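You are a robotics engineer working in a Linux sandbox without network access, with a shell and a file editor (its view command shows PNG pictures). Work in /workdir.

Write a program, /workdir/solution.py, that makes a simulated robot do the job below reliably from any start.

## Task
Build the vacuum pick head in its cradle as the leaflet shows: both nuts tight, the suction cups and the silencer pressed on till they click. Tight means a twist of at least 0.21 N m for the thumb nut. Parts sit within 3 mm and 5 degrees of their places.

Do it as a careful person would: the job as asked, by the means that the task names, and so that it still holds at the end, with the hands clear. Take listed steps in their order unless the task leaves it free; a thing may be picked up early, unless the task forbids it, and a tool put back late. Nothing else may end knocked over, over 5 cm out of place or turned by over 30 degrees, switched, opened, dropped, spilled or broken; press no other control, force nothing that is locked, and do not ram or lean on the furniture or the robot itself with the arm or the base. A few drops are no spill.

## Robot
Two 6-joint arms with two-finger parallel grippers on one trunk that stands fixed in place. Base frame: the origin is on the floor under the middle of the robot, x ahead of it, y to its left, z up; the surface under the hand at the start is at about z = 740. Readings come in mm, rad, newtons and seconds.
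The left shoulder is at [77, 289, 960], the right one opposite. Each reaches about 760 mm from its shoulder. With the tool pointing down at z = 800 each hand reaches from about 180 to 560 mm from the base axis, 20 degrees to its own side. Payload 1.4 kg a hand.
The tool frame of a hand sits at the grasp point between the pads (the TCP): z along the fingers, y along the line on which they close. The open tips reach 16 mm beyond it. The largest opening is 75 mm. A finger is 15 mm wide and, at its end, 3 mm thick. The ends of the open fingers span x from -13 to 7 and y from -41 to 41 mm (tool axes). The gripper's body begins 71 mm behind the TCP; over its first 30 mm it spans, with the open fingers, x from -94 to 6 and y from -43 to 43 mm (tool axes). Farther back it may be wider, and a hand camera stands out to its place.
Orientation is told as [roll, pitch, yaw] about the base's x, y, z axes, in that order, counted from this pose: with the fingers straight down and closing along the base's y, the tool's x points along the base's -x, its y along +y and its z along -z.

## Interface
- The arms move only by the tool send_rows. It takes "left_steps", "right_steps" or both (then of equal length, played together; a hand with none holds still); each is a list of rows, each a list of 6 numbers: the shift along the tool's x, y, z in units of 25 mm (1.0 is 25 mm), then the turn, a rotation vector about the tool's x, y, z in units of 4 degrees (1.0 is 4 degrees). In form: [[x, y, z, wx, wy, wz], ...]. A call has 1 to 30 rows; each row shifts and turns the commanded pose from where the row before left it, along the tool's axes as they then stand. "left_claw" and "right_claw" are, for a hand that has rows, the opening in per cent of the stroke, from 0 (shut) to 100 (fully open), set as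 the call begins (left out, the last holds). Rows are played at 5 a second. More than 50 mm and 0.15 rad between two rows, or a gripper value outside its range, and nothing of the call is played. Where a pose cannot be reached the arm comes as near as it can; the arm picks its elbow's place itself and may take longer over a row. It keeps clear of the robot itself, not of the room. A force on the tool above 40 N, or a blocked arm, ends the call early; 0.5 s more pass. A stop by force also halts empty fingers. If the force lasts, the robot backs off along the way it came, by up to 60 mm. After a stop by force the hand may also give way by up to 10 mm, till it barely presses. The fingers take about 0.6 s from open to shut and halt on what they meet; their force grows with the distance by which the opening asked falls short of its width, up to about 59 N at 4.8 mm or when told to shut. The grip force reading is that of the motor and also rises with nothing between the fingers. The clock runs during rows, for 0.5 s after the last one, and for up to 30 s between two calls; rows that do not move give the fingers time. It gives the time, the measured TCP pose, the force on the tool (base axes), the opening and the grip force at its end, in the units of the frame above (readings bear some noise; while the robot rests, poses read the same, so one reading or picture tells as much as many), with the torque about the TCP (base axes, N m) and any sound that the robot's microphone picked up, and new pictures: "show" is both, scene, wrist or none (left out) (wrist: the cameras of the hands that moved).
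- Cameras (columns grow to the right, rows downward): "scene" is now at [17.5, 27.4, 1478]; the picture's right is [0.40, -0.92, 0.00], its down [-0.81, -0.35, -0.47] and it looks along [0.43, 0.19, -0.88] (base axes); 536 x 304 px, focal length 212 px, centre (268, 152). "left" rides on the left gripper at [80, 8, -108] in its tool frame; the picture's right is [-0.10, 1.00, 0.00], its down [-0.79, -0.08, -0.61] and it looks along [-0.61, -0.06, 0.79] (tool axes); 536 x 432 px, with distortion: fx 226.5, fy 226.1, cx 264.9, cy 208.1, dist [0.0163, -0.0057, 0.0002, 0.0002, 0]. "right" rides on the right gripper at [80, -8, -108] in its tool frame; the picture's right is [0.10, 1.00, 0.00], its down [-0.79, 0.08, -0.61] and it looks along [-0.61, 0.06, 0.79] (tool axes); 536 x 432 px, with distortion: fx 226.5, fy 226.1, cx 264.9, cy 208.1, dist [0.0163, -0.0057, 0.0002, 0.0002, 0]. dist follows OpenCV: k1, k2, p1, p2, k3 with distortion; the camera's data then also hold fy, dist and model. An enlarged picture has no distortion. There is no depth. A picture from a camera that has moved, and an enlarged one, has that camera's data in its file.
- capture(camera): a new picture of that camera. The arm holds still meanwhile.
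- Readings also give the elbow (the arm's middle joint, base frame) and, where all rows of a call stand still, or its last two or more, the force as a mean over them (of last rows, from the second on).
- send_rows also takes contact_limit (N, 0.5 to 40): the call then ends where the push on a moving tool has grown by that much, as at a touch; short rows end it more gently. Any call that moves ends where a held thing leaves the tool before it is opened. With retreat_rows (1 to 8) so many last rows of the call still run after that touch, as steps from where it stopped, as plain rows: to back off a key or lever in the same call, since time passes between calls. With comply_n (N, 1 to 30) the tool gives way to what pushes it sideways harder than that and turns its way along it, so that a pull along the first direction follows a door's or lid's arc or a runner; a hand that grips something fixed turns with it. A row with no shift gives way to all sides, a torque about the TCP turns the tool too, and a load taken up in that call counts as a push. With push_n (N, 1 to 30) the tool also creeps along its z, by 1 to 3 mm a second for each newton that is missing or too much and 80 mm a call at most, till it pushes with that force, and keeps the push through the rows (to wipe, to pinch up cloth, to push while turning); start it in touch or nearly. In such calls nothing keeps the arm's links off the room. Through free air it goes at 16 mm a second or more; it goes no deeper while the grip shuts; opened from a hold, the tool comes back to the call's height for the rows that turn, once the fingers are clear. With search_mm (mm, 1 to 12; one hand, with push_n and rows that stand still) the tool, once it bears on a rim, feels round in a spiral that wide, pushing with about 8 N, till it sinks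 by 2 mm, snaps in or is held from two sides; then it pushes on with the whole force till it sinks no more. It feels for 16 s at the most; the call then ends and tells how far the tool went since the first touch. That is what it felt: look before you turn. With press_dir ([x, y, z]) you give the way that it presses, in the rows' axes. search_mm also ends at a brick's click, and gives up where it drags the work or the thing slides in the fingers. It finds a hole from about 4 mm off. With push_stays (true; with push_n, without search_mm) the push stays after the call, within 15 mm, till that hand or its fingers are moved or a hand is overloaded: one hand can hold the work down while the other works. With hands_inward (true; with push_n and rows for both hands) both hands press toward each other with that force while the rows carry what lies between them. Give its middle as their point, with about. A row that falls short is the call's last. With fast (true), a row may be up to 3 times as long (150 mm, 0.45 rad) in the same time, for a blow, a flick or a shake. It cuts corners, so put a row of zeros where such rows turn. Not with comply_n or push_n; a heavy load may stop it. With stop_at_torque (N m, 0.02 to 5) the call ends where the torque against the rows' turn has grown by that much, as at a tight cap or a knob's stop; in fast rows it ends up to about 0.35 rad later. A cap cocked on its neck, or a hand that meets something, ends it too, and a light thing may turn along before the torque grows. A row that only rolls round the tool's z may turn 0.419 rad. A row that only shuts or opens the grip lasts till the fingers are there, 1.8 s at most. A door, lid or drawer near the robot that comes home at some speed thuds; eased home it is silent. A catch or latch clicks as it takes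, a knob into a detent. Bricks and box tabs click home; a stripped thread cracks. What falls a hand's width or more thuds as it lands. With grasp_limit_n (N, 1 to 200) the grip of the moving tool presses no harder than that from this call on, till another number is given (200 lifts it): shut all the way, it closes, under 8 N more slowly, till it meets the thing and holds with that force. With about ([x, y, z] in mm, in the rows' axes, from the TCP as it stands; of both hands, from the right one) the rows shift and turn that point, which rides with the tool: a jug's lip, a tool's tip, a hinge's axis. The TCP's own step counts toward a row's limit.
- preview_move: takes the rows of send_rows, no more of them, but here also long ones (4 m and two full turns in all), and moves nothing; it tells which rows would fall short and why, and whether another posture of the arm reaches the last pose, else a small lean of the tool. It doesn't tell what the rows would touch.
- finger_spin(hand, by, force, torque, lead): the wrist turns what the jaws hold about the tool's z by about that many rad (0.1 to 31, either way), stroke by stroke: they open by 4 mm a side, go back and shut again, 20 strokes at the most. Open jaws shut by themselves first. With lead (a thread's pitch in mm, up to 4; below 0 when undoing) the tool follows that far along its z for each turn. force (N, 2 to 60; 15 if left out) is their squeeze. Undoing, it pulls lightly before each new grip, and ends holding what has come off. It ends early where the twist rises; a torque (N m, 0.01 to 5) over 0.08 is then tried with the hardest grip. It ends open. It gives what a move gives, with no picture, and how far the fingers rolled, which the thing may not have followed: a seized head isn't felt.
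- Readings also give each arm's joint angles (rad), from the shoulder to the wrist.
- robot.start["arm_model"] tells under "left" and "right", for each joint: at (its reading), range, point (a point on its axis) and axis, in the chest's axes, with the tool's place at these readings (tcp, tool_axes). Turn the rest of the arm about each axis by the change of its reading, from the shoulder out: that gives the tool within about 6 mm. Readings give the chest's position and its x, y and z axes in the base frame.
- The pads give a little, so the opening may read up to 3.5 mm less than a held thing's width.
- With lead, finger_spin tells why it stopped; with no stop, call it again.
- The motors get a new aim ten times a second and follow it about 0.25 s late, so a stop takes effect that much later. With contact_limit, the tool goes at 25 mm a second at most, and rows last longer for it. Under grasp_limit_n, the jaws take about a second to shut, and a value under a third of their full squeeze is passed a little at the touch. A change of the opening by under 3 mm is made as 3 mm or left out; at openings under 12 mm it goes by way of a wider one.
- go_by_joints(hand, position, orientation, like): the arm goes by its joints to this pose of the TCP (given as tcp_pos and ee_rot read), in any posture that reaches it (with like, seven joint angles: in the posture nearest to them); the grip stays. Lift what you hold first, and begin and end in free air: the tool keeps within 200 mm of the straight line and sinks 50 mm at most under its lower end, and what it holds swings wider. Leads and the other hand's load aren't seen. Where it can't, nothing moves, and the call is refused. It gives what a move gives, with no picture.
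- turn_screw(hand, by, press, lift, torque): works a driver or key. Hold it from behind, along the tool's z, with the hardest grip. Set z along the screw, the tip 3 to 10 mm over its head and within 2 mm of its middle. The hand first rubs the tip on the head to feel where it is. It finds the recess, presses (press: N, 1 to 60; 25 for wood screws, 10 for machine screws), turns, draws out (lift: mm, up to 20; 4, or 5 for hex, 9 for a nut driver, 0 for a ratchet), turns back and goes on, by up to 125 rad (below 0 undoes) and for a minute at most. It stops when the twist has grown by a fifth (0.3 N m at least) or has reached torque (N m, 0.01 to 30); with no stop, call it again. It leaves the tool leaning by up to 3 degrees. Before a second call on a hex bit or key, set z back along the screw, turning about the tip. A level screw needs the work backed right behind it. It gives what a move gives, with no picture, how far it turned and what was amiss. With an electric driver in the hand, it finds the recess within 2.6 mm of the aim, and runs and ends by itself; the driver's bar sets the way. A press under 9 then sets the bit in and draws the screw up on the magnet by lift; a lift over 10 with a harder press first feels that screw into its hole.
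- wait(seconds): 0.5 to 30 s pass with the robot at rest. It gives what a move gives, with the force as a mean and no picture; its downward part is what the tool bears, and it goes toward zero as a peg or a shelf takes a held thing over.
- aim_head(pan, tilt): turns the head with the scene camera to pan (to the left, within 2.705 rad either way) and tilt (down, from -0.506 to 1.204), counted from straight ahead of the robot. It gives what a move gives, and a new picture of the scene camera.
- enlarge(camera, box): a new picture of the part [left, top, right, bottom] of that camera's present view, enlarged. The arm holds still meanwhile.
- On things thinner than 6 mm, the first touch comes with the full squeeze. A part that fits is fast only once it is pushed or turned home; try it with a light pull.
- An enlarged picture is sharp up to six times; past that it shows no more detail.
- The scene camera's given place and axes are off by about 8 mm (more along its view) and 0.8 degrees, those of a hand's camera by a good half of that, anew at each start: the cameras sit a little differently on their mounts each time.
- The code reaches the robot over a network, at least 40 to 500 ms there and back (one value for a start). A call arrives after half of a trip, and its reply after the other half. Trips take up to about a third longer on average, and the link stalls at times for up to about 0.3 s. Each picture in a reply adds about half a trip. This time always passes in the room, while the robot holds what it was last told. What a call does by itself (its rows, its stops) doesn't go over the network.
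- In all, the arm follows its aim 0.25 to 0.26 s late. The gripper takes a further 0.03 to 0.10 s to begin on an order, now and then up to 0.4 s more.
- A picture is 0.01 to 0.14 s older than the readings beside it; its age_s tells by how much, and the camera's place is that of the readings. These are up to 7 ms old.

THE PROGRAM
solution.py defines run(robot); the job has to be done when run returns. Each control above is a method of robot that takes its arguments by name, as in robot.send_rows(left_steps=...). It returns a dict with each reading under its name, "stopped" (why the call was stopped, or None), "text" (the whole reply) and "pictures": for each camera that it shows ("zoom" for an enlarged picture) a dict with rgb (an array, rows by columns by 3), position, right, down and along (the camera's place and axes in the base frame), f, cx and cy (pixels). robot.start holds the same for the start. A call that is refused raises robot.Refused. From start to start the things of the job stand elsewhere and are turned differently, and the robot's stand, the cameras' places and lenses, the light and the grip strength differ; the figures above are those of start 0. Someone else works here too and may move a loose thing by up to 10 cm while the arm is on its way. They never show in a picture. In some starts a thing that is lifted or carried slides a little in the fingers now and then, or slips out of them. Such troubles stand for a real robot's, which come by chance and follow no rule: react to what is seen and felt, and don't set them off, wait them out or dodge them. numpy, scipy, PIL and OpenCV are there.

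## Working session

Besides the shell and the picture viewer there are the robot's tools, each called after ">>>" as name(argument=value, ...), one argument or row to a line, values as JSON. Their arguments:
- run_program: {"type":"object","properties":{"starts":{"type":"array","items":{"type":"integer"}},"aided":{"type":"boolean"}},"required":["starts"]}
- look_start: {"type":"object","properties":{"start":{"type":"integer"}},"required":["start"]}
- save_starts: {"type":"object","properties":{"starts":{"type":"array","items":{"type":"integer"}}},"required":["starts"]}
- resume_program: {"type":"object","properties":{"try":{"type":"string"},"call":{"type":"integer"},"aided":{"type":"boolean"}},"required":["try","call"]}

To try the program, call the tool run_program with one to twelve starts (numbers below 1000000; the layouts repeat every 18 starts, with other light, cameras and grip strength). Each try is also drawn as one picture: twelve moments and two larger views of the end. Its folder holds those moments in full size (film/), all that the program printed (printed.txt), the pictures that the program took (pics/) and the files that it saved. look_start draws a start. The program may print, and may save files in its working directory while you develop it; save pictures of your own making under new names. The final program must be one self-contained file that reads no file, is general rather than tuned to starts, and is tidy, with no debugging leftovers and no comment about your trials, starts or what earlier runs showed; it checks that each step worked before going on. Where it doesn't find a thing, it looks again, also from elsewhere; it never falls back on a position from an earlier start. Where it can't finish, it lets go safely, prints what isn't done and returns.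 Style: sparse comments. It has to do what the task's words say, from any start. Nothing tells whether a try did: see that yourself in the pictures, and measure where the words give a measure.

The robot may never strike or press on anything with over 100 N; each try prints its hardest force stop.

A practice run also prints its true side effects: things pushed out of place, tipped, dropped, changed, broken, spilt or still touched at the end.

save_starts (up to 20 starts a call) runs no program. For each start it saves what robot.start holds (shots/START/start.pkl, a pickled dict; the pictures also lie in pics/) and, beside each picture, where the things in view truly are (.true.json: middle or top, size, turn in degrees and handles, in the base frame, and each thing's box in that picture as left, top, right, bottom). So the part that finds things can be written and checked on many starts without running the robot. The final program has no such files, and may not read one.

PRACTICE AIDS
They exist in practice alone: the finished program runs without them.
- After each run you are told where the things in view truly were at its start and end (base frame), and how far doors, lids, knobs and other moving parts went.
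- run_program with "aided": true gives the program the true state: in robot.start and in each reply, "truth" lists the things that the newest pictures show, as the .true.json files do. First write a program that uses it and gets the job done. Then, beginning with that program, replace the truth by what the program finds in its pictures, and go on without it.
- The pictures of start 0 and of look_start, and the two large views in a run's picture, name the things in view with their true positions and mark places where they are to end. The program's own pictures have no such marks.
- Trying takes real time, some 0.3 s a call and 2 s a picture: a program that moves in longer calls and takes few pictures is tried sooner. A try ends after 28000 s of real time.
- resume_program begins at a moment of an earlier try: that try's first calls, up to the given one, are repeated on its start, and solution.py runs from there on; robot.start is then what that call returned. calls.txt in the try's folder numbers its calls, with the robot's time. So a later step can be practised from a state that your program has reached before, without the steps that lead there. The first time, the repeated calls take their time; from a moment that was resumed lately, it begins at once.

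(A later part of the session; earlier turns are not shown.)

```bash
cd /workdir && cat src/i_job.py
```

```text
# ---------------------------------------------------------------- the assembly

# part, places along the cradle, height when seated, height at which it first meets the work, the part that guides it
STEPS = (("bar", [0], 16, 22, "cradle"), ("manifold", [0], 38, 88, "bar"), ("filter", PORTS, 40.5, 62, "manifold"),
         ("stem", PORTS, 50.5, 62, "manifold"), ("cartridge", [0], 40.5, 62, "manifold"), ("plate", [0], 62, 88, "bar"),
         ("nut", STUDS, 70, 88, "bar"), ("silencer", [0], 79, 87.5, "cartridge"), ("cup", PORTS, 91, 99.5, "stem"))
ZERO = np.zeros(3)
TIGHT = 0.36


class Job(Handling):
    def work_seen(self, goal):
        """Copies of the built parts; all but the one that guides the next part may be off by their play."""
        kind = next(step[4] for step in STEPS if step[0] == goal.kind)
        parts = [t.copy() for t in self.built if t.kind != "filter"]
        guide = min((t for t in parts if t.kind == kind), key=lambda t: norm(flat(t.p - goal.p)))
        return parts, [on_plane(t, 0.5 if t.kind == "cradle" else 0.2, 0.002) for t in parts if t is not guide]

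    def sight(self, arm, goal, first=False):
        """Sees the held thing together with the work, and so where the one stands to the other."""
        thing = arm.held
        parts, play = self.work_seen(goal)
        if thing.kind in LONG:
            views = [arm.close_up(thing.world(lattice([-140, 70], [-45, 45], [-30, 20])), 5),
                     self.from_above(np.vstack([thing.corners, parts[0].corners]), 4)]
            play.append(Freedom(views[1:], goal.p, [2, 2, 6, 0.002, 0.002, 0.004]))
            spread = [5, 5, 2, 0.006, 0.006, 0.01]
        else:
            views = [arm.close_up(np.vstack([thing.corners, goal.p]), 16)]
            spread = [1.5, 1.5, 1.0, 0.003, 0.003, 0.005]
            self.refit(arm, views[0])
        hand = hand_parts(*arm.pose(), arm.gap)
        free = Freedom([views[0], thing] + hand, hand[2].p, spread, goal.R)
        blockers = hand + self.all("stand")
        if first and thing.kind in LONG:
            snap(views[1], [thing], blockers, free, [12, 0, 0, 0, 0, 0], 0.7)
        seen = refine(views, parts + [thing], blockers, [free, self.slip(arm)] + play, 2.0, 6)
        arm.grip = hand[2].local(thing.p), hand[2].R.T @ thing.R
        if seen > 0.5:
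            arm.learn(hand[2], free.doubt)
        arm.carry()
        return thing.match, seen

    def check(self, arm, thing, goal, rise=0):
        """Sees where a part that was let go sits on the work; None if it is not there."""
        view = self.locate(arm) if thing.kind in LONG else arm.close_up(np.vstack([thing.corners, goal.p]), 18)
        parts, play = self.work_seen(goal)
        hand = hand_parts(*arm.pose(), arm.gap)
        free = Freedom([view] + hand, hand[2].p, [1.5, 1.5, 1.0, 0.003, 0.003, 0.005])
        seat = Freedom([thing], thing.p, [0.3, 0.3, 4, 0.005, 0.005, 0.003])
        if rise:
            snap(view, [thing], parts + hand, seat, [0, 0, rise, 0, 0, 0], 0.8)
        if refine([view], parts + [thing], hand, [free, seat] + play, 2.5, 6) > 0.5:
            arm.learn(hand[2], free.doubt)
        return goal.local(thing.p) if thing.match > 0.5 else None

    def bring(self, arm, goal, height):
        p, R = self.hand_for(arm, goal, self.stance(arm, goal, arm.way, True)[2])
        self.travel(arm, arm.solve(p + height * UP, R), speed=0.7)
        self.locate(arm)
        self.sight(arm, goal, True)

    def miss(self, thing, goal):
        ends = [[-118, 0, 0], [118, 0, 0]] if thing.kind in LONG else [[0, 0, 0]]
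        return norm(flat(np.abs(goal.local(thing.world(ends))) - np.abs(ends))).max()

    def hover(self, arm, goal, shift, lean=ZERO, tolerance=1.0):
        """Holds the thing off its goal by a shift and a lean (degrees) in the goal's axes."""
        target = goal.copy()
        target.move(goal.R @ shift, turn(goal.R @ lean * DEG), goal.p)
        for _ in range(3):
            arm.reach(*self.hand_for(arm, target), tolerance, 100 if goal.kind in LONG else 25, 4, 3, slack=4)
            self.sight(arm, goal)
            if self.miss(arm.held, target) < 1.5 * tolerance:
                break

    def work(self, arm, goal, steps):
        """Leads the held thing through steps in touch: a shift, a turn (degrees) and a force each, in the goal's axes."""
        p, R = self.hand_for(arm, goal)
        shift, spin, force = np.array(steps, float).transpose(1, 0, 2) @ goal.R.T
        Q = turn(spin * DEG)
        q = arm.solve(goal.p + shift + Q @ (p - goal.p), Q @ R)
        arm.play(arm.leading(q) + arm.strain(q, force))
        return goal.local(arm.held.p)[2]

    def back_off(self, arm, height):
        arm.relax()
        p, R = arm.pose()
        arm.play(arm.line(p + height * UP, R, 4))

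    def lay_bar(self, arm, goal):
        """Dips one corner of the bar into its pocket, slides it against the walls and lays the bar flat."""
        for x, y in ((1, 1), (-1, -1), (1, -1), (-1, 1)):
            lean = np.array([-6 * y, 0.6 * x, 0])
            self.hover(arm, goal, np.array([-3 * x, -4.5 * y, 12]), lean, 1.4)
            self.work(arm, goal, [([-3 * x, -4.5 * y, z], lean, -push * UP) for z, push in ((8, 0), (5, 0), (3, 0), (3, 1))]
                      + [([x, -4.5 * y, 3], lean, [x * f, 0, -1.5]) for f in (0.5, 1.5, 2.5)]
                      + [([x, -0.5 * y, 3], lean, [x * (3 - f), y * f, -1.5]) for f in (0.5, 1.3, 2)]
                      + [([0, y, 1], 0.4 * lean, [x / 2, 1.5 * y, -3]), (ZERO, ZERO, [0, y / 2, -4]), (ZERO, ZERO, -4 * UP)])
            self.sight(arm, goal)
            if goal.local(arm.held.p)[2] < 1.5 and self.miss(arm.held, goal) < 2.5:
                return
            self.back_off(arm, 10)
        raise Failed("the bar would not go into its pockets")

    def enter(self, arm, goal, depth):
        """Sets the held thing on the rim and twists it in; lifts it and lines it up anew where it stays out."""
        long, bias, sunk = goal.kind in LONG, ZERO, depth - min(3, depth / 2)
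        for _ in range(8):
            self.hover(arm, goal, bias + (depth + (6 if long else 4)) * UP)
            twists = np.array([1, 0, -1, 0, 0.6, 0]) * (2.2 if long else 5)
            left = self.work(arm, goal, [(bias + (depth + z) * UP, ZERO, ZERO) for z in (1.5, -1, -3.5)]
                             + [(bias + (depth - 4) * UP, a * UP, -f * UP) for a, f in zip(twists, (0.5, 1, 1.5, 2, 2.5, 2.5))])
            if left < sunk - 2:
                return
            self.sight(arm, goal)
            off = goal.local(arm.held.p)
            if off[2] < sunk:
                return
            # on the rim its height is known, and with it the error along the line of sight
            line = (arm.anchored(arm.lens, *arm.pose()).p - arm.held.p) @ goal.R
            error = line / line[2] * np.clip(off[2] - depth, -2, 2) * (not long)
            bias = flat(np.clip(0.7 * error + 0.5 * (bias - off), -2, 2))
            self.back_off(arm, 7 if long else 5)
        raise Failed(f"the {goal.kind} would not go in")

    def feed(self, arm, goal):
        """Feeds the held thing down to its seat, and rocks it where it jams."""
        stalls = 0
        for _ in range(14):
            before = left = goal.local(arm.held.p)[2]
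            if before > 1:
                rock = [(before * UP, way * (1 + stalls), ZERO) for way in (EY, EX, -EY, -EX, EY / 2)] * (stalls > 0)
                heights = np.linspace(before, max(-2, before - 16), 5)
                push = [(heights[-1] * UP, ZERO, -(3 + stalls) * UP)] * int(heights[-1] < 0)
                left = self.work(arm, goal, rock + [(z * UP, ZERO, ZERO) for z in heights] + push)
            if left < 1.5 or before - left < 10:
                self.sight(arm, goal)
                if goal.local(arm.held.p)[2] < 1.5 + 0.3 * stalls:
                    return
            stalls = min(stalls + 1, 3) if before - left < 10 else 0
        raise Failed(f"the {goal.kind} jammed")

    def press(self, arm, goal, depth):
        for _ in range(3):
            arm.heard = ""
            self.enter(arm, goal, depth)
            for forces in ((4, 6, 8), (12, 15, 18), (20, 22), (25, 28)):
                z = goal.local(arm.held.p)[2]
                if z > depth - 4 and forces[0] > 10:
                    break
                self.work(arm, goal, [(z * UP, ZERO, -f * UP) for f in forces])
                if "snap" in arm.heard or "click" in arm.heard:
                    return
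            self.back_off(arm, depth + 4)
        raise Failed(f"the {goal.kind} did not click")

    def sweep(self, arm, nut):
        """Poses of the hand, relative to the nut and clockwise, for the longest stroke that it can make on it."""
        best = [], []
        for pitch in (0, 10, 20, -10, 30):
            cost, p, R = self.stances(arm, nut, Grip("nut", pitch))
            good = np.isfinite(cost) & (arm.kin.margin(arm.solve(p, R)) > 0.11)
            for first in range(36):
                run = (first - np.arange(22)) % 36
                run = run[np.cumprod(good[run]) > 0]
                if len(run) > len(best[0]):
                    best = p[run] - nut.p, R[run]
            if len(best[0]) > 11:
                break
        if len(best[0]) < 4:
            raise Failed("there is no room to turn the nut")
        i = np.unique(np.r_[0, 1:len(best[0]) - 1:2, len(best[0]) - 2, len(best[0]) - 1])
        return best[0][i], best[1][i]

    def tighten(self, arm, nut, goal):
        """Runs the nut down in strokes with a grip so light that it slips at the seat, then turns it to its torque."""
        p, R = self.sweep(arm, nut)
        arch = 7 * np.sin(np.linspace(0, np.pi, len(p)))[:, None] ** 0.5 * UP
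        self.travel(arm, arm.solve(nut.p + p[0] + 25 * UP, R[0]), 44)
        self.locate(arm)
        for stroke in range(int(130 / (0.33 * len(p))) + 3):
            arm.reach(nut.p + p[0], R[0], 2.0, tries=2)
            off = self.check(arm, nut, goal, 3 if stroke else 9)
            if off is None:
                raise Failed("the nut is not on its stud")
            nut.p, nut.R = goal.p + max(off[2], 0) * UP, goal.R
            arm.fingers(0, 10)
            q = arm.solve(nut.p + p, R)
            arm.play(q + arm.strain(q, -2 * UP), fast=True)
            print('   stroke', stroke, short(off), arm.twist, arm.gap, short(arm.pose()[0] - nut.p - p[-1]), short(arm.force), ROBOT[0].log[-1][2]['t'], extra_text())
            seated = arm.twist > 0.15 and off[2] < 3
            if not stroke:
                self.locate(arm)
            arm.fingers(44)
            arm.glide(list(arm.solve(nut.p + p + arch, R)[::-1]), fast=True)
            if seated and self.torque(arm, nut.p + p, R):
                return
        raise Failed("the nut did not get tight")

    def torque(self, arm, p, R):
        arm.reach(p[0], R[0], 2.0, tries=2)
        arm.fingers(0, 40)
        start, way = arm.q, np.diff(arm.solve(p[:2], R[:2]), axis=0)[0] / (10 * DEG)
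        angle = 0.0
        while angle < 0.6:
            angle += np.clip((TIGHT + 0.08 - arm.twist) / 8, 0.01, 0.05)
            arm.play([start + angle * way] * 2)
            print('   torque', round(angle, 3), round((arm.q - start) @ way / (way @ way), 3), arm.twist, extra_text())
            if arm.twist > TIGHT:
                break
        tight = arm.twist > TIGHT
        arm.relax()
        arm.fingers(44)
        return tight

    def drop_filter(self, arm, goal, depth):
        """The fingers cannot follow a filter into its hole: it is let go as deep as they allow."""
        rim = Thing("filter", goal.p + (depth - 3) * UP, goal.R)
        self.bring(arm, rim, 18)
        room = min(arm.held.local(f.corners)[:, 2].min() for f in hand_parts(*arm.pose(), arm.gap))
        if room < 2.5:
            raise Failed("the filter is held too deep")
        rim.p = goal.p + (depth - room) * UP
        self.enter(arm, rim, room)

    def seated(self, arm, thing, goal):
        thing.p, thing.R = goal.p, goal.R
        if thing.kind == "filter":
            rim = goal.p + 21.5 * UP
            view = arm.close_up(rim, 22)
            mask = coloured(view, "filter")
            spread = norm(view.at_height(view.pixels()[mask], rim[2]) - rim)
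            print('   filter px', (spread < 9).sum() / view.scale(rim) ** 2, (spread > 9).sum() / view.scale(rim) ** 2)
            return ((spread > 10) & (spread < 26)).sum() < 15 * view.scale(rim) ** 2
        off = self.check(arm, thing, goal)
        thing.p, thing.R = goal.p, goal.R
        return off is not None and norm(off) < 3

    def mount(self, goal, depth):
        """Fetches one part and puts it in its place."""
        kind = goal.kind
        arm = self.fetch(Thing(kind, goal.p + (depth - 3) * (kind == "filter") * UP, goal.R))
        thing = arm.held
        if kind == "filter":
            self.drop_filter(arm, goal, depth)
        else:
            self.bring(arm, goal, depth + {"plate": 28, "bar": 22, "manifold": 22}.get(kind, 14))
        if kind == "bar":
            self.lay_bar(arm, goal)
        elif kind in ("cup", "silencer"):
            self.press(arm, goal, depth)
        elif kind == "nut":
            self.enter(arm, goal, depth)
            self.release(arm, 20)
            self.tighten(arm, thing, goal)
        elif kind != "filter":
            if kind == "plate":
                self.hover(arm, goal, (depth + 17) * UP, tolerance=1.3)
            self.enter(arm, goal, depth)
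            self.feed(arm, goal)
        self.release(arm)
        if not self.seated(arm, thing, goal):
            raise Failed(f"the {kind} does not sit in its place")
        self.built.append(thing)
        self.last = None

    def recover(self):
        """Frees the hands after a mishap, and finds the part concerned anew."""
        lost = self.last
        for arm in self.arms:
            if arm.held is not None and arm.gap > 3:
                self.back_off(arm, 60 if arm.held.kind in LONG else 35)
                places = [self.origin] + [Thing(arm.held.kind, s) for s in self.free_spots() if arm.held.kind in SMALL]
                self.put_down(arm, min(places, key=lambda t: self.stance(arm, t, arm.way, True)[0]))
                lost = None
            elif arm.pose()[0][2] < 890:
                self.release(arm, 40)
            arm.held, arm.load = None, 0.0
        if lost in self.things:
            self.things.remove(lost)
            self.search(lost.kind, lost.p)

    def let_go(self):
        for arm in self.arms:
            try:
                if arm.held is not None or arm.pose()[0][2] < 870:
                    self.release(arm)
                self.park(arm)
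            except Failed as trouble:
                print(trouble)

    def attempt(self, goal, depth):
        for n in range(6):
            try:
                if n:
                    self.recover()
                return self.mount(goal, depth)
            except Failed as trouble:
                print(trouble)
        self.recover()
        raise Failed(f"the {goal.kind} could not be fitted")

    def build(self):
        todo = [(kind, x, z, rim - z) for kind, places, z, rim, _ in STEPS for x in places]
        try:
            self.survey()
            cradle = self.built[0]
            while todo:
                kind, x, z, depth = todo[0]
                self.attempt(Thing(kind, cradle.world([x, 0, z]), cradle.R), depth)
                todo.pop(0)
        except Failed as trouble:
            print(f"Stopped, as {trouble}. Not done: {', '.join(step[0] for step in todo)}.")
        self.let_go()


def run(robot):
    Job(robot).build()
```

```bash
cd /workdir && cat src/c_vision.py src/g_find.py
```

```text
# ---------------------------------------------------------------- fitting shapes to pictures

class View:
    def __init__(self, picture):
        self.rgb = np.ascontiguousarray(picture["rgb"], np.uint8)
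        self.size = np.array(self.rgb.shape[1::-1])
        self.f = np.array([picture["f"], picture.get("fy", picture["f"])])
        self.centre = np.array([picture["cx"], picture["cy"]]) - 0.5
        self.k1, self.k2 = picture["dist"][:2] if picture.get("dist") is not None else (0.0, 0.0)
        self.p = np.array(picture["position"], float)
        self.R = Rotation.from_matrix(np.array([picture[k] for k in ("right", "down", "along")]).T).as_matrix()
        self.blurred, self.screens = {}, []

    move = Thing.move

    def project(self, P):
        X = (P - self.p) @ self.R
        x = X[..., :2] / np.maximum(X[..., 2:], 1.0)
        if self.k1:
            r2 = np.minimum((x * x).sum(-1, keepdims=True), 3.0)
            x = x * (1 + r2 * (self.k1 + r2 * self.k2))
        return self.centre + self.f * x

    def ray(self, uv):
        x = x0 = (np.asarray(uv, float) - self.centre) / self.f
        for _ in range(3):
            r2 = np.minimum((x * x).sum(-1, keepdims=True), 3.0)
            x = x0 / (1 + r2 * (self.k1 + r2 * self.k2))
        return x @ self.R[:, :2].T + self.R[:, 2]

    def pixels(self):
        return np.stack(np.meshgrid(*map(np.arange, self.size)), -1)

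    def at_height(self, uv, z):
        d = self.ray(uv)
        return self.p + d * (z - self.p[2]) / np.minimum(d[..., 2:], -1e-3)

    def scale(self, P):
        """Pixels per mm at P."""
        return self.f[0] / np.maximum((P - self.p) @ self.R[:, 2], 1.0)

    def shows(self, P, border=3):
        uv = self.project(P)
        return ((uv > border) & (uv < self.size - 1 - border)).all(-1) & ((P - self.p) @ self.R[:, 2] > 25)

    def sample(self, uv, blur=0.7):
        blur = 0.7 * 1.5 ** round(np.log(max(blur, 0.7) / 0.7) / np.log(1.5))
        if blur not in self.blurred:
            self.blurred[blur] = cv2.GaussianBlur(self.rgb.astype(np.float32), (0, 0), blur)
        n = uv.size // 2
        at = np.zeros((n // 1024 + 1, 1024, 2), np.float32)
        at.reshape(-1, 2)[:n] = uv.reshape(-1, 2)
        values = cv2.remap(self.blurred[blur], at, None, cv2.INTER_LINEAR, borderMode=cv2.BORDER_REPLICATE)
        return values.reshape(-1, 3)[:n].reshape(uv.shape[:-1] + (3,))

    def edginess(self, uv, normal, blur):
        """0..1: how much the picture looks like an edge with this normal."""
        n = normal * max(blur, 0.8)
        across, lengthwise = (norm(self.sample(uv + d, blur) - self.sample(uv - d, blur)) for d in (n, n[..., ::-1] * [-1, 1]))
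        return np.maximum(across - lengthwise, 0) / (across + lengthwise + 8)


def unhidden(view, P, blockers):
    i = np.flatnonzero(view.shows(P))
    for b in list(blockers) + view.screens:
        if len(i):
            i = i[~b.shape.hides(b.local(P[i]), b.local(view.p))]
    return i


def outline(view, things, blockers, spacing=3.0):
    """Visible outline points, their tangents and their owners, a few pixels apart."""
    parts = []
    for k, t in enumerate(things):
        P, T = t.shape.edges(t.local(view.p))
        P, T = t.world(P), T @ t.R.T
        length = np.cumsum(norm(view.project(P + T / 2) - view.project(P - T / 2)) * view.shows(P))
        keep = np.diff(length // spacing, prepend=0) > 0
        parts.append((P[keep], T[keep], np.full(keep.sum(), k)))
    P, T, owner = (np.concatenate(a) for a in zip(*parts))
    i = unhidden(view, P, list(things) + [b for b in blockers if b not in things])
    return P[i], unit(T[i]), owner[i]


def normals(view, P, T):
    uv = view.project(P)
    return uv, unit(view.project(P + 0.1 * T) - uv)[..., ::-1] * [-1, 1]


def nearest_edges(view, uv, n, reach):
    """Offset along each normal to the likeliest edge, and that edge's strength."""
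    step = max(0.5, reach / 8)
    s = np.arange(-round(reach / step) - 2, round(reach / step) + 3) * step
    at = uv[:, None] + s[:, None] * n[:, None]
    t = n[:, None, ::-1] * [-1, 1]
    v = sum(view.sample(at + k * t, step) for k in (-1.2, 0, 1.2)) / 3
    g = norm(v[:, 2:] - v[:, :-2])
    a, b, c, s = g[:, :-2], g[:, 1:-1], g[:, 2:], s[2:-2]
    score = ((b >= a) & (b > c)) * b / (b + 10) * np.exp(-(s / reach) ** 2)
    at = np.arange(len(uv)), score.argmax(1)
    a, b, c = a[at], b[at], c[at]
    return s[at[1]] + step * np.clip(0.5 * (a - c) / np.minimum(a - 2 * b + c, -1e-6), -1, 1), b * (score[at] > 0)


def rate(view, P, T, moves, centre, blur, most=240):
    """How well an outline fits after each move (shift, turn about the centre); poor moves drop out early."""
    order = np.random.default_rng(0).permutation(len(P))[:most]
    score, alive = np.zeros(len(moves)), np.arange(len(moves))
    for n in (24, 80, most) if len(moves) > 500 else (most,):
        i = order[:n]
        score[:] = 0
        for part in np.array_split(alive, len(alive) * n // 200000 + 1):
            Q = turn(moves[part, 3:]).transpose(0, 2, 1)
            X = (P[i] - centre) @ Q + centre + moves[part, None, :3]
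            score[part] = (view.edginess(*normals(view, X, T[i] @ Q), blur) * view.shows(X)).sum(1) / max(len(i), 1)
        alive = np.argsort(-score)[:max(200, len(alive) // 6)]
    return score


class Freedom:
    """Things (or views) that may move as one, and the spread of that move: three shifts, three turns."""

    def __init__(self, members, centre, spread, axes=np.eye(3)):
        self.members, self.centre = members, np.array(centre, float)
        self.basis = np.kron(np.eye(2), axes) * np.array(spread, float)
        self.used = np.zeros(6)

    def apply(self, x):
        self.used += x
        m = self.basis @ x
        for member in self.members:
            member.move(m[:3], turn(m[3:]), self.centre)
        self.centre = self.centre + m[:3]


def refine(views, things, blockers, freedoms, reach=2.0, rounds=6):
    """Pulls outlines onto the edges within reach (mm); leaves each thing's share of matched outline in .match."""
    for fraction in np.geomspace(1, min(1.0, 0.5 / reach), rounds):
        rows, errors, weights, widths, owners, hits = [], [], [], [], [], []
        for view in views:
            P, T, owner = outline(view, things, blockers)
            if not len(P):
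                continue
            uv, n = normals(view, P, T)
            scale = np.median(view.scale(P))
            L = np.clip(reach * fraction * scale, 2.0, 30.0)
            s, strength = nearest_edges(view, uv, n, L)
            g = np.stack([((view.project(P + 0.01 * e) - uv) * n).sum(1) * 100 for e in np.eye(3)], 1)
            J = []
            for f in freedoms:
                sign = np.array([t in f.members for t in things], float)[owner] - (view in f.members)
                J.append(sign[:, None] * np.c_[g, np.cross(P - f.centre, g)] @ f.basis)
            sigma = np.hypot(0.6, 0.25 * scale)
            rows.append(np.hstack(J) / sigma)
            errors.append(s / sigma)
            weights.append(strength / (strength + 4) * (strength > 1.5))
            widths.append(np.full(len(s), 0.5 * L / sigma))
            owners.append(owner)
            hits.append(strength > 2)
        if not rows:
            for t in things:
                t.match = t.seen = 0.0
            return 0.0
        J, e, w0, width, owner, hit = (np.concatenate(a) for a in (rows, errors, weights, widths, owners, hits))
        used = np.concatenate([f.used for f in freedoms])
        x = np.zeros(len(used))
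        for k in (2, 1.4, 1, 0.8, 0.7, 0.7):
            w = w0 / (1 + ((e - J @ x) / (k * width)) ** 2) ** 2
            x = np.linalg.solve(J.T @ (J * w[:, None]) + np.eye(len(x)), J.T @ (w * e) - used)
        for f, part in zip(freedoms, x.reshape(-1, 6)):
            f.apply(part)
    doubt = np.linalg.inv(J.T @ (J * w[:, None]) / 6 + np.eye(len(x)))
    for k, f in enumerate(freedoms):
        f.doubt = f.basis @ doubt[6 * k:6 * k + 6, 6 * k:6 * k + 6] @ f.basis.T
    hit &= np.abs(e - J @ x) < 1.2
    for k, t in enumerate(things):
        t.seen = (owner == k).sum()
        t.match = hit[owner == k].sum() / max(t.seen, 8)
    return hit.mean()


def snap(view, things, blockers, freedom, ranges, step):
    """Tries a grid of moves (ranges: shifts in mm and turns along the freedom's axes) and takes the best."""
    P, T, _ = outline(view, things, blockers)
    if len(P) < 10:
        return 0.0
    lever = np.percentile(norm(P - freedom.centre), 80)
    steps = [step] * 3 + [1.5 * step / lever] * 3
    grid = lattice(*[np.arange(-round(r / s), round(r / s) + 1) * s for r, s in zip(ranges, steps)])
    axes = unit(freedom.basis.T)
    moves = grid @ axes
    score = rate(view, P, T, moves, freedom.centre, 0.55 * step * np.median(view.scale(P)))
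    best = (score * (1 - 0.05 * ((grid / np.maximum(ranges, 1e-9)) ** 2).sum(1))).argmax()
    shift, Q = moves[best, :3], turn(moves[best, 3:])
    for member in freedom.members:
        if view in freedom.members:
            member.move(-shift, Q.T, freedom.centre + shift)
        else:
            member.move(shift, Q, freedom.centre)
    if view not in freedom.members:
        freedom.centre = freedom.centre + shift
    return score[best]


# ---------------------------------------------------------------- taking stock

HEAD_POSES = (0.0, 1.1), (0.15, 1.02), (-0.1, 1.17), (0.05, 1.1)


class Stock(Bench):
    AREA = (np.array([130.0, -430.0]), np.array([790.0, 720.0]))

    def spare(self, kind):
        return [t for t in self.all(kind) if t not in self.built]

    def missing(self, kind):
        return SMALL.get(kind, 1) - len(self.all(kind))

    def scenery(self):
        return self.blockers() + self.all("mat")

    def overview(self):
        """The whole bench from above."""
        tiles = [self.from_above(P + lattice([-95, 95], [-185, 185], [0]), 4) for P in lattice([285, 480, 675], [-225, 145, 515], [MAT])]
        return stitch(self.head, tiles, (170, -560), (900, 760))

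    def gather(self, view, area, kinds, trust=True):
        """Puts the missing parts that show clearly on the map, and returns the doubtful ones."""
        doubtful = []
        for group in ([k for k in kinds if k in HUES], [k for k in kinds if k not in HUES]):
            found = [f for k in group if self.missing(k) for f in find_small(view, k, self.scenery(), area, self.missing(k))]
            for score, thing in distinct(view, found):
                if trust and thing.upright and score > 0.38 and self.missing(thing.kind):
                    self.things.append(thing)
                elif score > 0.12:
                    doubtful.append(thing)
        return doubtful

    def examine(self, arm, guesses, done):
        """Takes a close look at the guesses in view, and returns the others."""
        rest = []
        for guess in guesses:
            view = arm.anchored(arm.lens, *arm.pose())
            sight = unit(view.p - guess.middle)
            P = guess.middle + 25 * sight + lattice([-12, 0, 12], [-12, 0, 12], [0])
            known = [t for t in done if t.kind == guess.kind] + self.all(*SMALL)
            if len(unhidden(view, P, self.blockers())) < 8 or view.scale(guess.p) < 0.6:
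                rest.append(guess)
            elif self.missing(guess.kind) and all(norm(np.cross(t.middle - guess.middle, sight)) > 11 for t in known):
                done.append(guess)
                score, thing = identify(arm.close_up(guess.middle, 42), guess, self.scenery())
                self.things += [thing] * bool(score > 0.22)
        return rest

    def lookouts(self, P):
        """Postures (arm, joints) from which a hand's camera overlooks the bench, and which of the points each one shows."""
        x, y, yaw, pitch = lattice(range(250, 560, 60), range(-330, 600, 75), np.arange(-2, 3) * 0.8, [0, 0.25, 0.5]).T
        p, postures, shown = np.c_[x, y, 0 * x + 905], [], []
        for arm in self.arms:
            R = about(UP, heading(p - arm.kin.base) + yaw) @ about(EY, -pitch) @ DOWNWARD
            q = arm.kin.joints(p, R)
            i = np.flatnonzero((arm.kin.margin(q) > 0.22) & (np.abs(q[:, 0] - 0.25) < 0.8))
            for k in i[self.clearance(BODY_SKIN, p[i], R[i]) > 25]:
                view = arm.anchored(arm.lens, p[k], R[k])
                clear = np.isin(np.arange(len(P)), unhidden(view, P, self.all("stand", "basket", "cradle", "manifold")))
                postures.append((arm, q[k]))
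                shown.append(clear & view.shows(P, 25) & (view.project(P)[:, 1] < 170) & (norm(P - view.p) < 370))
        return postures, np.array(shown)

    def scan(self, arm, q, wanted, guesses):
        self.use(arm)
        self.travel(arm, arm.solve(*arm.kin.pose(q)), STROKE)
        self.locate(arm)
        done = []
        guesses = self.examine(arm, guesses, done)
        for left in (148, 0, 296):
            if wanted():
                view = arm.view(self.robot.enlarge(camera=arm.side, box=[left, 0, left + 240, 194])["pictures"]["zoom"])
                P = view.at_height(lattice(*zip((0, 0), view.size)), MAT)[:, :2].clip(*self.AREA)
                self.examine(arm, self.gather(view, (P.min(0), P.max(0)), wanted(), False)[:4], done)
        return guesses

    def seek(self, wanted, guesses, near=None, looks=14):
        """Scans the likeliest parts of the bench with the hands' cameras, as long as any kind of part is wanted."""
        if not wanted():
            return
        P = lattice(*[np.arange(a, b, 20) for a, b in zip(*self.AREA)], [MAT + 15])
        odds = np.where(ground(P, self.things, 55) > TABLE, 1, 0.15) * np.where(P[:, 1] < self.built[0].p[1], 1, 0.4)
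        odds[unhidden(self.head, P - 12 * EX, self.all("stand"))] /= 4
        for weight, p in [(15 * 0.7 ** k, t.middle) for k, t in enumerate(guesses)] + [(10, near)] * (near is not None):
            odds += weight * np.exp(-(norm(flat(P - p)) / 30) ** 2)
        postures, shown = self.lookouts(P)
        fresh = self.chance.uniform(0.85, 1, len(postures))
        for _ in range(looks):
            k = (shown @ odds * fresh).argmax()
            try:
                guesses = self.scan(*postures[k], wanted, guesses)
                odds[shown[k]] = np.minimum(odds[shown[k]] * 0.1, 0.6)
            except Failed as trouble:
                print(trouble)
            fresh *= [0.3 if norm(q - postures[k][1]) < 0.6 and arm is postures[k][0] else 1 for arm, q in postures]
            if not wanted():
                break

    def search(self, kind, near=None):
        """Finds a part anew: from above first, then with the hands' cameras."""
        for arm in self.arms:
            self.park(arm)
        view, count = self.overview(), self.missing(kind)
        self.follow_cradle(view)
        if kind in SMALL:
            self.seek(lambda: [kind] * (self.missing(kind) == count), self.gather(view, self.AREA, [kind], False), near)
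        for pan, tilt in HEAD_POSES[1:] if kind in LONG else ():
            thing = find_long(view, straight_edges(view), kind, self.things)
            if thing is not None:
                self.things.append(thing)
                break
            view = self.turn_head(pan, tilt)
        if not self.spare(kind):
            raise Failed(f"no {kind} was found")

    def turn_head(self, pan, tilt):
        """Looks from elsewhere, and ties the new view to the map."""
        self.head = View(self.robot.aim_head(pan=pan, tilt=tilt)["pictures"]["scene"])
        view, marks = self.overview(), self.all("mat", "rack", *LONG)
        if marks:
            free = Freedom([view, self.head], marks[0].p, [20, 20, 20, 0.02, 0.02, 0.02])
            snap(view, marks, self.all("stand"), free, [36, 36, 0, 0, 0, 0.03], 4)
            refine([view], marks, self.all("stand"), [free], 8, 8)
        return view

    def follow_cradle(self, view):
        """Finds the cradle again if it has been moved, and takes what is built along."""
        cradle = self.built[0]
        if fit_of(view, cradle, self.built) < 0.3:
            found = find_long(view, straight_edges(view), "cradle", [t for t in self.things if t not in self.built])
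            if found is not None:
                way = found.R[:, 0] * np.sign(found.R[:, 0] @ cradle.R[:, 0])
                move = (view.at_height(view.project(found.p), cradle.p[2]) - cradle.p,
                        about(UP, heading(way) - heading(cradle.R[:, 0])), cradle.p)
                for thing in self.built:
                    thing.move(*move)

    def survey(self):
        self.together([self.parked(arm) for arm in self.arms])
        for arm in self.arms:
            self.calibrate(arm)
        for pan, tilt in HEAD_POSES:
            view = self.turn_head(pan, tilt)
            self.things = find_fixtures(view, self.head)
            if not any(map(self.missing, LONG + ("mat", "leaflet"))):
                break
        if self.missing("cradle"):
            raise Failed("the cradle was not found")
        self.built = self.all("cradle")
        self.seek(lambda: list(filter(self.missing, SMALL)), self.gather(view, self.AREA, SMALL), looks=6)
```

```bash
cd /workdir && cat src/d_find.py
```

```text
# ---------------------------------------------------------------- finding things

FIXED = 1e-6
SHELVES = LONG + ("rack",)
HUES = {"cartridge": (-15, 14, 0.5), "filter": (17, 40, 0.45), "nut": (28, 60, 0.16), "silencer": (38, 62, 0.35),
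        "cup": (198, 228, 0.4), "cradle": (105, 165, 0.2)}


def on_plane(thing, shift, twist):
    return Freedom([thing], thing.p, [shift, shift, FIXED, FIXED, FIXED, twist])


def stitch(wide, tiles, lo, hi, scale=1.3):
    """One view straight down, put together from a picture and enlarged parts of it."""
    size = (np.subtract(hi, lo) * scale).astype(int)
    picture = dict(rgb=np.zeros((*size, 3)), position=wide.p, right=-EY, down=-EX, along=-UP, f=scale * (wide.p[2] - MAT),
                   cx=(hi[1] - wide.p[1]) * scale, cy=(hi[0] - wide.p[0]) * scale)
    view = View(picture)
    P = view.at_height(view.pixels(), MAT)
    base = cv2.remap(wide.rgb, wide.project(P).astype(np.float32), None, cv2.INTER_LINEAR, borderMode=cv2.BORDER_REPLICATE)
    view.rgb = base.copy()
    for tile in tiles:
        inside = tile.shows(P, 1)
        if inside.any():
            part = cv2.remap(tile.rgb, tile.project(P).astype(np.float32), None, cv2.INTER_LINEAR)[inside]
            view.rgb[inside] = np.clip(part * (base[inside].mean(0) / part.mean(0)), 0, 255)
    return view


def coloured(view, kind):
    """Mask of the pixels that have this part's colour."""
    rgb = cv2.GaussianBlur(view.rgb, (0, 0), 1.0).astype(np.float32) + 1
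    some = rgb[::5, ::5].reshape(-1, 3)
    grey = some[(some.min(1) > 0.72 * some.max(1)) & (some[:, 1] > 90)]
    if len(grey) > 50:
        grey = grey[grey[:, 1] >= np.median(grey[:, 1])]
        rgb /= np.median(grey / grey[:, 1:2], 0).clip(0.88, 1.14)
    h, s, v = cv2.split(cv2.cvtColor(rgb, cv2.COLOR_RGB2HSV))
    low, high, saturation = HUES[kind]
    return ((h - low) % 360 < high - low) & (s > saturation) & (v > 35)


def mask_at(mask, uv):
    u, v = np.moveaxis(uv.round().astype(int), -1, 0)
    return mask[v.clip(0, mask.shape[0] - 1), u.clip(0, mask.shape[1] - 1)]


def colour_share(view, mask, thing, blockers):
    z = np.linspace(0.15, 0.9, 6) * thing.height
    r = 0.7 * np.interp(z, *thing.shape.lathes[0][1].T[::-1])
    P = thing.world(np.vstack([around(0, *ring, 9)[0] for ring in zip(r, z)]))
    P = P[unhidden(view, P, [b for b in blockers if b is not thing])]
    return mask_at(mask, view.project(P)).sum() / max(len(P), 20)


def straight_edges(view):
    grey = cv2.cvtColor(view.rgb, cv2.COLOR_RGB2GRAY)
    found = [cv2.createLineSegmentDetector(*way, quant=1.2).detect(grey)[0] for way in ((1, 0.8), (0, 0.5))]
    return np.vstack([np.zeros((0, 2, 2))] + [f.reshape(-1, 2, 2) for f in found if f is not None])


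def share_in_view(view, thing, blockers):
    P = thing.world(thing.shape.marks[0][::5])
    return len(unhidden(view, P, [b for b in blockers if b is not thing])) / len(P)


def plausible(view, thing, others):
    """Whether a long thing has the right colour and a place of its own."""
    kind = thing.kind
    if kind == "leaflet":
        return thing.R[0, 1] > 0.7 and view.sample(view.project(thing.world(lattice([-150, 0, 150], [0], [-25])))).std(0).max() < 25
    reach = 0.8 * thing.shape.hi[0]
    if kind == "basket":
        c = view.sample(view.project(thing.world(lattice([-reach, 0, reach], [-70, 0, 70], [45]))))
        return (c[:, 2] > 1.4 * c[:, 0]).mean() > 0.6
    if kind == "mat":
        return sum((np.abs(thing.local(t.p)) < thing.shape.hi)[:2].all() for t in others if t.kind in LONG + ("rack",)) > 1
    if kind == "cradle":
        c = view.sample(view.project(thing.world(lattice([-130, -110, 110, 130], [-12, 12], [33]))))
        return (c[:, 1] > 1.15 * c[:, 0]).mean() > 0.45
    P = thing.world(lattice(np.array([-0.9, -0.53, -0.18, 0.18, 0.53, 0.9]) * reach, [-10, 10], [thing.shape.solids[0][:, 2].max()]))
    if len(unhidden(view, P - 12 * unit(view.p - P), [t for t in others if t.kind != "mat"])) < 7:
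        return False
    dark = np.median(view.sample(view.project(P))) < 0.72 * np.median(view.rgb[::16, ::16])
    return dark == (kind == "plate")


def find_long(view, segments, kind, others, floor=0.0):
    """Lays a long edge of the shape on each straight edge of the picture and keeps the best fit."""
    shape = SHAPES[kind]
    z = {"plate": MAT + 9, "mat": TABLE, "leaflet": TABLE, "basket": TABLE}.get(kind, MAT) + floor
    edge = np.array([0, shape.solids[0][:, 1].min(), 0 if kind == "leaflet" else shape.solids[0][:, 2].max()])
    ends = view.at_height(segments, z + edge[2])
    lengths = norm(ends[:, 1] - ends[:, 0])
    blockers = [t for t in others if t.kind != "mat"]
    found = []
    for a, b in ends[(lengths > max(70, 0.35 * shape.hi[0])) & (lengths < 2.12 * shape.hi[0])]:
        slack = 1.07 * shape.hi[0] - norm(b - a) / 2
        for d in (unit(b - a), unit(a - b)):
            R = about(UP, heading(d))
            thing = Thing(kind, (a + b) / 2 - R @ edge, R)
            P, T, _ = outline(view, [thing], [], 6)
            if len(P) > 20:
                shifts = np.arange(-slack, slack + 1, 2.0)[:, None] * d
                score = rate(view, P, T, np.c_[shifts, 0 * shifts], thing.p, 1.5 * view.scale(thing.p))
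                thing.p += shifts[score.argmax()]
                found.append((score.max(), thing))
    best, tried = [], []
    for _, t in sorted(found, key=lambda f: -f[0]):
        if len(best) == 6 or any(norm(t.p - p) < 2.5 for p in tried):
            continue
        if plausible(view, t, others) and share_in_view(view, t, blockers) > (0.6 if kind in LONG else 0.45):
            tried.append(t.p)
            refine([view], [t], blockers, [Freedom([t], t.p, [8, 8, 6, 0.01, 0.01, 0.05])], 4, 4)
            best.append((fit_of(view, t, blockers) * share_in_view(view, t, blockers) ** 0.5, t))
    score, thing = max(best, key=lambda f: f[0], default=(0, None))
    return thing if score > (0.4 if kind in LONG + ("rack",) else 0.2) else None


def fit_of(view, thing, blockers):
    P, T, _ = outline(view, [thing], blockers, 2)
    return view.edginess(*normals(view, P, T), 0.3 * view.scale(thing.p)).sum() / (len(P) + 8) if len(P) else 0.0


def ground(P, others, margin=1.5, kinds=("mat",)):
    """The height of the surface under these points."""
    z = np.full(np.shape(P)[:-1], TABLE)
    for t in others:
        if t.kind in kinds:
            top = t.p[2] + t.shape.solids[0][:, 2].max()
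            over = (np.abs(t.local(P)) < t.shape.solids[0].max(0) + margin)[..., :2].all(-1)
            z = np.where(over & ((P[..., 2] > top) | (t.kind == "mat")), np.maximum(z, top), z)
    return z


def settle(view, thing, others):
    """Slides a small thing along the line of sight till it rests on something."""
    sight = (view.p - thing.middle) / (view.p - thing.middle)[2]
    shelf = ground(thing.middle, others, 0, LONG if thing.upright and thing.height > 40 else SHELVES)
    if shelf > MAT + 1:
        thing.p = thing.p + sight * (shelf - thing.corners[:, 2].min())
    elif thing.axis[2] > 0.98:
        thing.p = thing.p + sight * (MAT - thing.p[2])
        thing.p = thing.p + sight * (ground(thing.p, others) - MAT)
    else:
        P = thing.corners
        rise = TABLE - P[:, 2].min()
        P = P + sight * rise
        thing.p = thing.p + sight * (rise + (ground(P, others, -3) - P[:, 2]).max())


def posed(kind, middle, axis):
    return Thing(kind, middle - axis * SHAPES[kind].hi[2] / 2, swing(UP, axis))


def fallen_axes(kind, count=32):
    a = np.arange(count) * 2 * np.pi / count
    axes = np.c_[np.cos(a), np.sin(a), 0 * a]
    return axes[:count // 2] if kind == "filter" else axes


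def loose(thing, shift=5.0, rise=None):
    standing = abs(thing.axis[2]) > 0.995
    tilt = FIXED if standing else 0.15
    return Freedom([thing], thing.middle, [shift, shift, rise or (FIXED if standing else 1.5), tilt, tilt, tilt])


def quality(view, thing, blockers, mask):
    q = fit_of(view, thing, blockers) * min(1, share_in_view(view, thing, blockers) + 0.35)
    if mask is None or q == 0:
        return q
    if thing.kind not in HUES:
        return q * min(1, 0.2 + 1.3 * colour_share(view, mask, thing, blockers))
    uv = view.project(thing.corners)
    rim = uv[ConvexHull(uv).vertices]
    spill = mask_at(mask, rim + unit(rim - rim.mean(0)) * 3.5 * view.scale(thing.p)).mean()
    return q * min(1, colour_share(view, mask, thing, blockers) + 0.15) * (1 - 0.7 * spill)


def try_poses(view, kind, spots, axes, step, keep):
    """The best few poses with the middle at one of the spots and one of the axes."""
    centre, found = spots.mean(0), []
    for axis in axes:
        P, T, _ = outline(view, [posed(kind, centre, axis)], [], max(2.0, 1.6 * view.scale(centre)))
        if len(P) <= 10:
            continue
        blur, moves = 0.5 * step * view.scale(centre), np.c_[spots - centre, 0 * spots]
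        score = rate(view, P, T, moves, centre, blur, 100)
        if kind not in HUES and axis[2] < 0.9:
            # a long edge fits just as well further along; a stem does not
            i = np.argsort(-score)[:40]
            slid = [rate(view, P, T, moves[i] + np.r_[d * axis, 0, 0, 0], centre, blur, 100) for d in (-25, 25)]
            score, rest = np.zeros(len(spots)), score[i] - 0.8 * np.mean(slid, 0)
            score[i] = rest
        for _ in range(keep):
            i = score.argmax()
            found.append((score[i], posed(kind, spots[i], axis)))
            score = score * (norm(spots - spots[i]) > 12)
    return found


def distinct(view, found):
    """The candidates that no better one covers in the picture."""
    kept = []
    found = sorted(found, key=lambda f: -f[0])
    while found:
        kept.append(found.pop(0))
        if found:
            P = np.array([t.middle for _, t in found])
            found = [found[i] for i in unhidden(view, P - 80 * unit(view.p - P), [kept[-1][1]])]
    return kept


def polish(view, found, others, mask, count):
    blockers = [t for t in others if t.kind != "mat"]
    result = []
    for _, thing in distinct(view, found)[:count]:
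        variants = [thing]
        if thing.axis[2] < 0.2 and thing.height > 40:
            side = unit(np.cross(thing.axis, view.p - thing.middle))
            variants += [posed(thing.kind, thing.middle, about(side, a) @ thing.axis) for a in (0.3, 0.65)]
        for t in variants:
            for reach in (2.0, 1.0):
                settle(view, t, others)
                refine([view], [t], blockers, [loose(t)], reach, 2)
            result.append((quality(view, t, blockers, mask) - 0.03 * (t.axis[2] < 0.99), t))
    return result


def unexplained(view, others, area):
    """Mask of the fine detail that belongs neither to a long edge nor to a known thing: bare metal parts."""
    top = stitch(view, [], np.subtract(area[0], 80), np.add(area[1], 80))
    grey = cv2.GaussianBlur(top.rgb[..., 1], (0, 0), 0.7)
    rest = np.full(grey.shape, 255.0, np.float32)
    for way in [t.R[:, k] for t in others if t.kind == "mat" for k in (0, 1)] or [EX, EY]:
        shifts = np.arange(-5, 6)[:, None] * 18 * way[1::-1]
        copies = [cv2.warpAffine(grey, np.c_[np.eye(2), s], tuple(top.size), borderMode=cv2.BORDER_REPLICATE) for s in shifts]
        d = grey - np.partition(copies, 5, axis=0)[5].astype(np.float32)
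        rest = np.where(np.abs(d) < np.abs(rest), d, rest)
    P = top.at_height(top.pixels(), MAT)
    known = (~view.shows(P)).astype(np.uint8)
    for t in others:
        if t.kind == "mat":
            x, y = (P - t.p) @ t.R[:, 0], (P - t.p) @ t.R[:, 1] * np.sign(t.R[0, 1]) + t.shape.hi[1]
            known[y < -15] = 1
            lettering = (np.abs(x) < 75) & (y < 38)
            rest[lettering] = np.minimum(rest[lettering] + 12, 0)
            continue
        hulls = t.shape.solids + [np.vstack([around(x, *ring, 3)[0] for ring in p]) for x, p in t.shape.lathes]
        if t.kind in LONG:
            hulls.append(box(t.shape.lo - [6, 13, 9], flat(t.shape.hi) + [6, 13, 0]))
        for v in hulls:
            v = t.world(v)
            v[:, 2] = v[:, 2].clip(max=top.p[2] - 5)
            cv2.fillConvexPoly(known, cv2.convexHull(top.project(v).round().astype(np.int32)), 1)
    detail = np.abs(rest - cv2.GaussianBlur(rest, (0, 0), 2.5)) * (1 - cv2.dilate(known, np.ones((9, 9))))
    level = 1.6 + 1.5 * np.median(detail[detail > 0]) if detail.any() else 1.0
    mask = cv2.GaussianBlur(np.minimum(detail, 3 * level), (0, 0), 3) > level
    uv = top.project(view.at_height(view.pixels(), MAT)).astype(np.float32)
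    return cv2.remap(mask.astype(np.uint8), uv, None, cv2.INTER_NEAREST) > 0


def find_small(view, kind, others, area, wanted):
    """Candidates (quality, thing) within the area (low corner, high corner), best first."""
    step = 1.5
    spots = lattice(*[np.arange(a, b, step) for a, b in zip(*area)], [MAT + 100])
    spots[:, 2] = np.maximum(ground(spots, others, 0, LONG), MAT) + 0.4 * SHAPES[kind].hi[2]
    spots = spots[view.shows(spots)]
    if not len(spots):
        return []
    if kind in HUES:
        near = mask = coloured(view, kind)
    else:
        mask = unexplained(view, others, area)
        near = cv2.GaussianBlur(mask.astype(np.float32), (0, 0), 9 * np.median(view.scale(spots))) > 0.05
    spots = spots[mask_at(near, view.project(spots))]
    raised = spots + 16 * unit(view.p - spots)
    spots = spots[unhidden(view, raised, [t for t in others if t.kind != "mat"])]
    cell = (spots[:, :2] // (0.08 * (view.p[2] - MAT))) @ [1000, 1]
    groups = [spots[cell == c] for c in np.unique(cell)]
    result = []
    for axes in ([UP], fallen_axes(kind)):
        found = [f for g in groups if len(g) > 5 for f in try_poses(view, kind, g, axes, step, 3 if len(axes) == 1 else 1)]
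        found = [(score * (0.3 + colour_share(view, mask, t, [])), t) for score, t in found]
        result = distinct(view, result + polish(view, found, others, mask, wanted + 5))
        sure = [t for q, t in result if q > (0.48 if kind in HUES else 0.38)]
        if len(sure) >= wanted:
            break
        groups = [g[unhidden(view, g - 40 * unit(view.p - g), sure)] for g in groups]
    return result


def rack_holes(others):
    return [rack.world([x, 0, 0]) for rack in others if rack.kind == "rack" for x, _ in RACK_HOLES]


def possible(thing, others):
    """Whether a part can rest like this: not inside another thing, and leaning only where something bears it."""
    if thing.upright and any(norm(flat(thing.p - hole)) < 5 for hole in rack_holes(others)):
        return True
    P = thing.world(lattice([0], [0], np.linspace(0, thing.height, 5)))
    room = np.min([t.shape.distance(t.local(P)) for t in others if t.kind != "mat"], 0)
    return room[1:4].min() > -1 and not (0.3 < abs(thing.axis[2]) < 0.97 and room[2:].min() > 12)


def bore_agrees(view, thing):
    """Whether the end that faces the camera has a dark middle just if it is the bored one."""
    z = thing.height * (thing.local(view.p)[2] > 0)
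    middle, ring = (np.median(view.sample(view.project(thing.world(around(0, r, z, 2)[0])))[:, 0]) for r in (1.5, 5.3))
    return (middle < 0.75 * ring) == (z == 0)


def conviction(view, thing, others):
    """How surely a close picture shows this very part; 0.22 and more is sure."""
    blockers = [t for t in others if t.kind != "mat"]
    twins = [t for t in others if t.kind in SMALL and norm(np.cross(t.middle - thing.middle, unit(view.p - thing.middle))) < 9]
    if twins or not possible(thing, others) or share_in_view(view, thing, blockers) < 0.35:
        return 0.0
    refine([view], [thing], blockers, [loose(thing, rise=1.0)], 1.0, 3)
    if thing.kind == "silencer" and not bore_agrees(view, thing):
        return 0.0
    if thing.kind in HUES:
        return thing.match ** 2 * quality(view, thing, blockers, coloured(view, thing.kind))
    slid = [fit_of(view, Thing(thing.kind, thing.p + d * thing.axis, thing.R), blockers) for d in (-25, 25)]
    return thing.match ** 2 * (quality(view, thing, blockers, None) - 0.8 * np.mean(slid) + 0.1)


def identify(view, guess, others):
    """The best (conviction, thing) that a close picture shows near the guess, however it stands or lies."""
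    kind, blockers = guess.kind, [t for t in others if t.kind != "mat"]
    result = [(0.0, guess)]

    def judge(thing):
        for reach in (2.5, 1.5):
            settle(view, thing, others)
            refine([view], [thing], blockers, [loose(thing)], reach, 2)
        result.append((conviction(view, thing, others) * (1 if thing.upright else 0.9), thing))
        result.sort(key=lambda f: -f[0])

    tilts = (0, 90, 74, 60, 47) if guess.height > 40 else (0, 90) if kind == "filter" else (180, 0, 90)
    for tilt in tilts:
        axes = (fallen_axes(kind, 40) if tilt % 180 else EX[None]) * np.sin(tilt * DEG) + UP * np.cos(tilt * DEG)
        sample = posed(kind, guess.middle, axes[0])
        settle(view, sample, others)
        found = try_poses(view, kind, sample.middle + lattice(*[np.arange(-21, 22, 1.5)] * 2, [0]), axes, 1.5, 1 if tilt else 3)
        if not tilt and guess.height > 40:
            found += [(1.0, Thing(kind, hole)) for hole in rack_holes(others) if norm(hole - sample.p) < 50]
        for _, thing in sorted(found, key=lambda f: -f[0])[:4]:
            judge(thing)
        if result[0][0] > 0.42 and tilt < 180:
            return result[0]
    for _, thing in result[:3]:
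        thing = thing.copy()
        tilt = 0.2 * (abs(thing.axis[2]) < 0.97)
        free = Freedom([thing], thing.middle, np.ones(6), view.R if tilt else np.eye(3))
        snap(view, [thing], blockers, free, [5, 5, 0, tilt, tilt, tilt / 2], 1.2)
        judge(thing)
    best = result[0][1]
    side = unit(np.cross(best.axis, view.p - best.middle))
    for shift, slant in lattice([-2.5, 2.5], [-0.06, 0.06] if abs(best.axis[2]) < 0.97 else [0]):
        judge(posed(kind, best.middle + shift * side, unit(best.axis + slant * side)))
    return result[0]


def find_fixtures(view, wide):
    """The long parts and what else stands on the bench; levels the view on them."""
    segments, things = straight_edges(view), [Thing("stand", [0, 0, 0])]
    for kind in ("plate", "cradle", "manifold", "bar", "rack", "mat", "leaflet", "basket"):
        thing = find_long(view, segments, kind, things)
        if thing is None:
            continue
        things.append(thing)
        z = {"plate": MAT + 9, "mat": TABLE, "leaflet": TABLE, "basket": TABLE}.get(kind, MAT)
        if len(things) == 2:
            shift = (z - thing.p[2]) * wide.R[:, 2] / wide.R[2, 2]
            view.p, wide.p, thing.p = view.p + shift, wide.p + shift, thing.p + shift
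        thing.p, thing.R = view.at_height(view.project(thing.p), z), about(UP, heading(thing.R[:, 0]))
        if kind in ("mat", "basket"):
            level = Freedom([view, wide], things[1].p, [FIXED, FIXED, 20, 0.02, 0.02, FIXED])
            refine([view], things[1:], things, [level] + [on_plane(t, 10, 0.05) for t in things[1:]], 5, 5)
    return things
```

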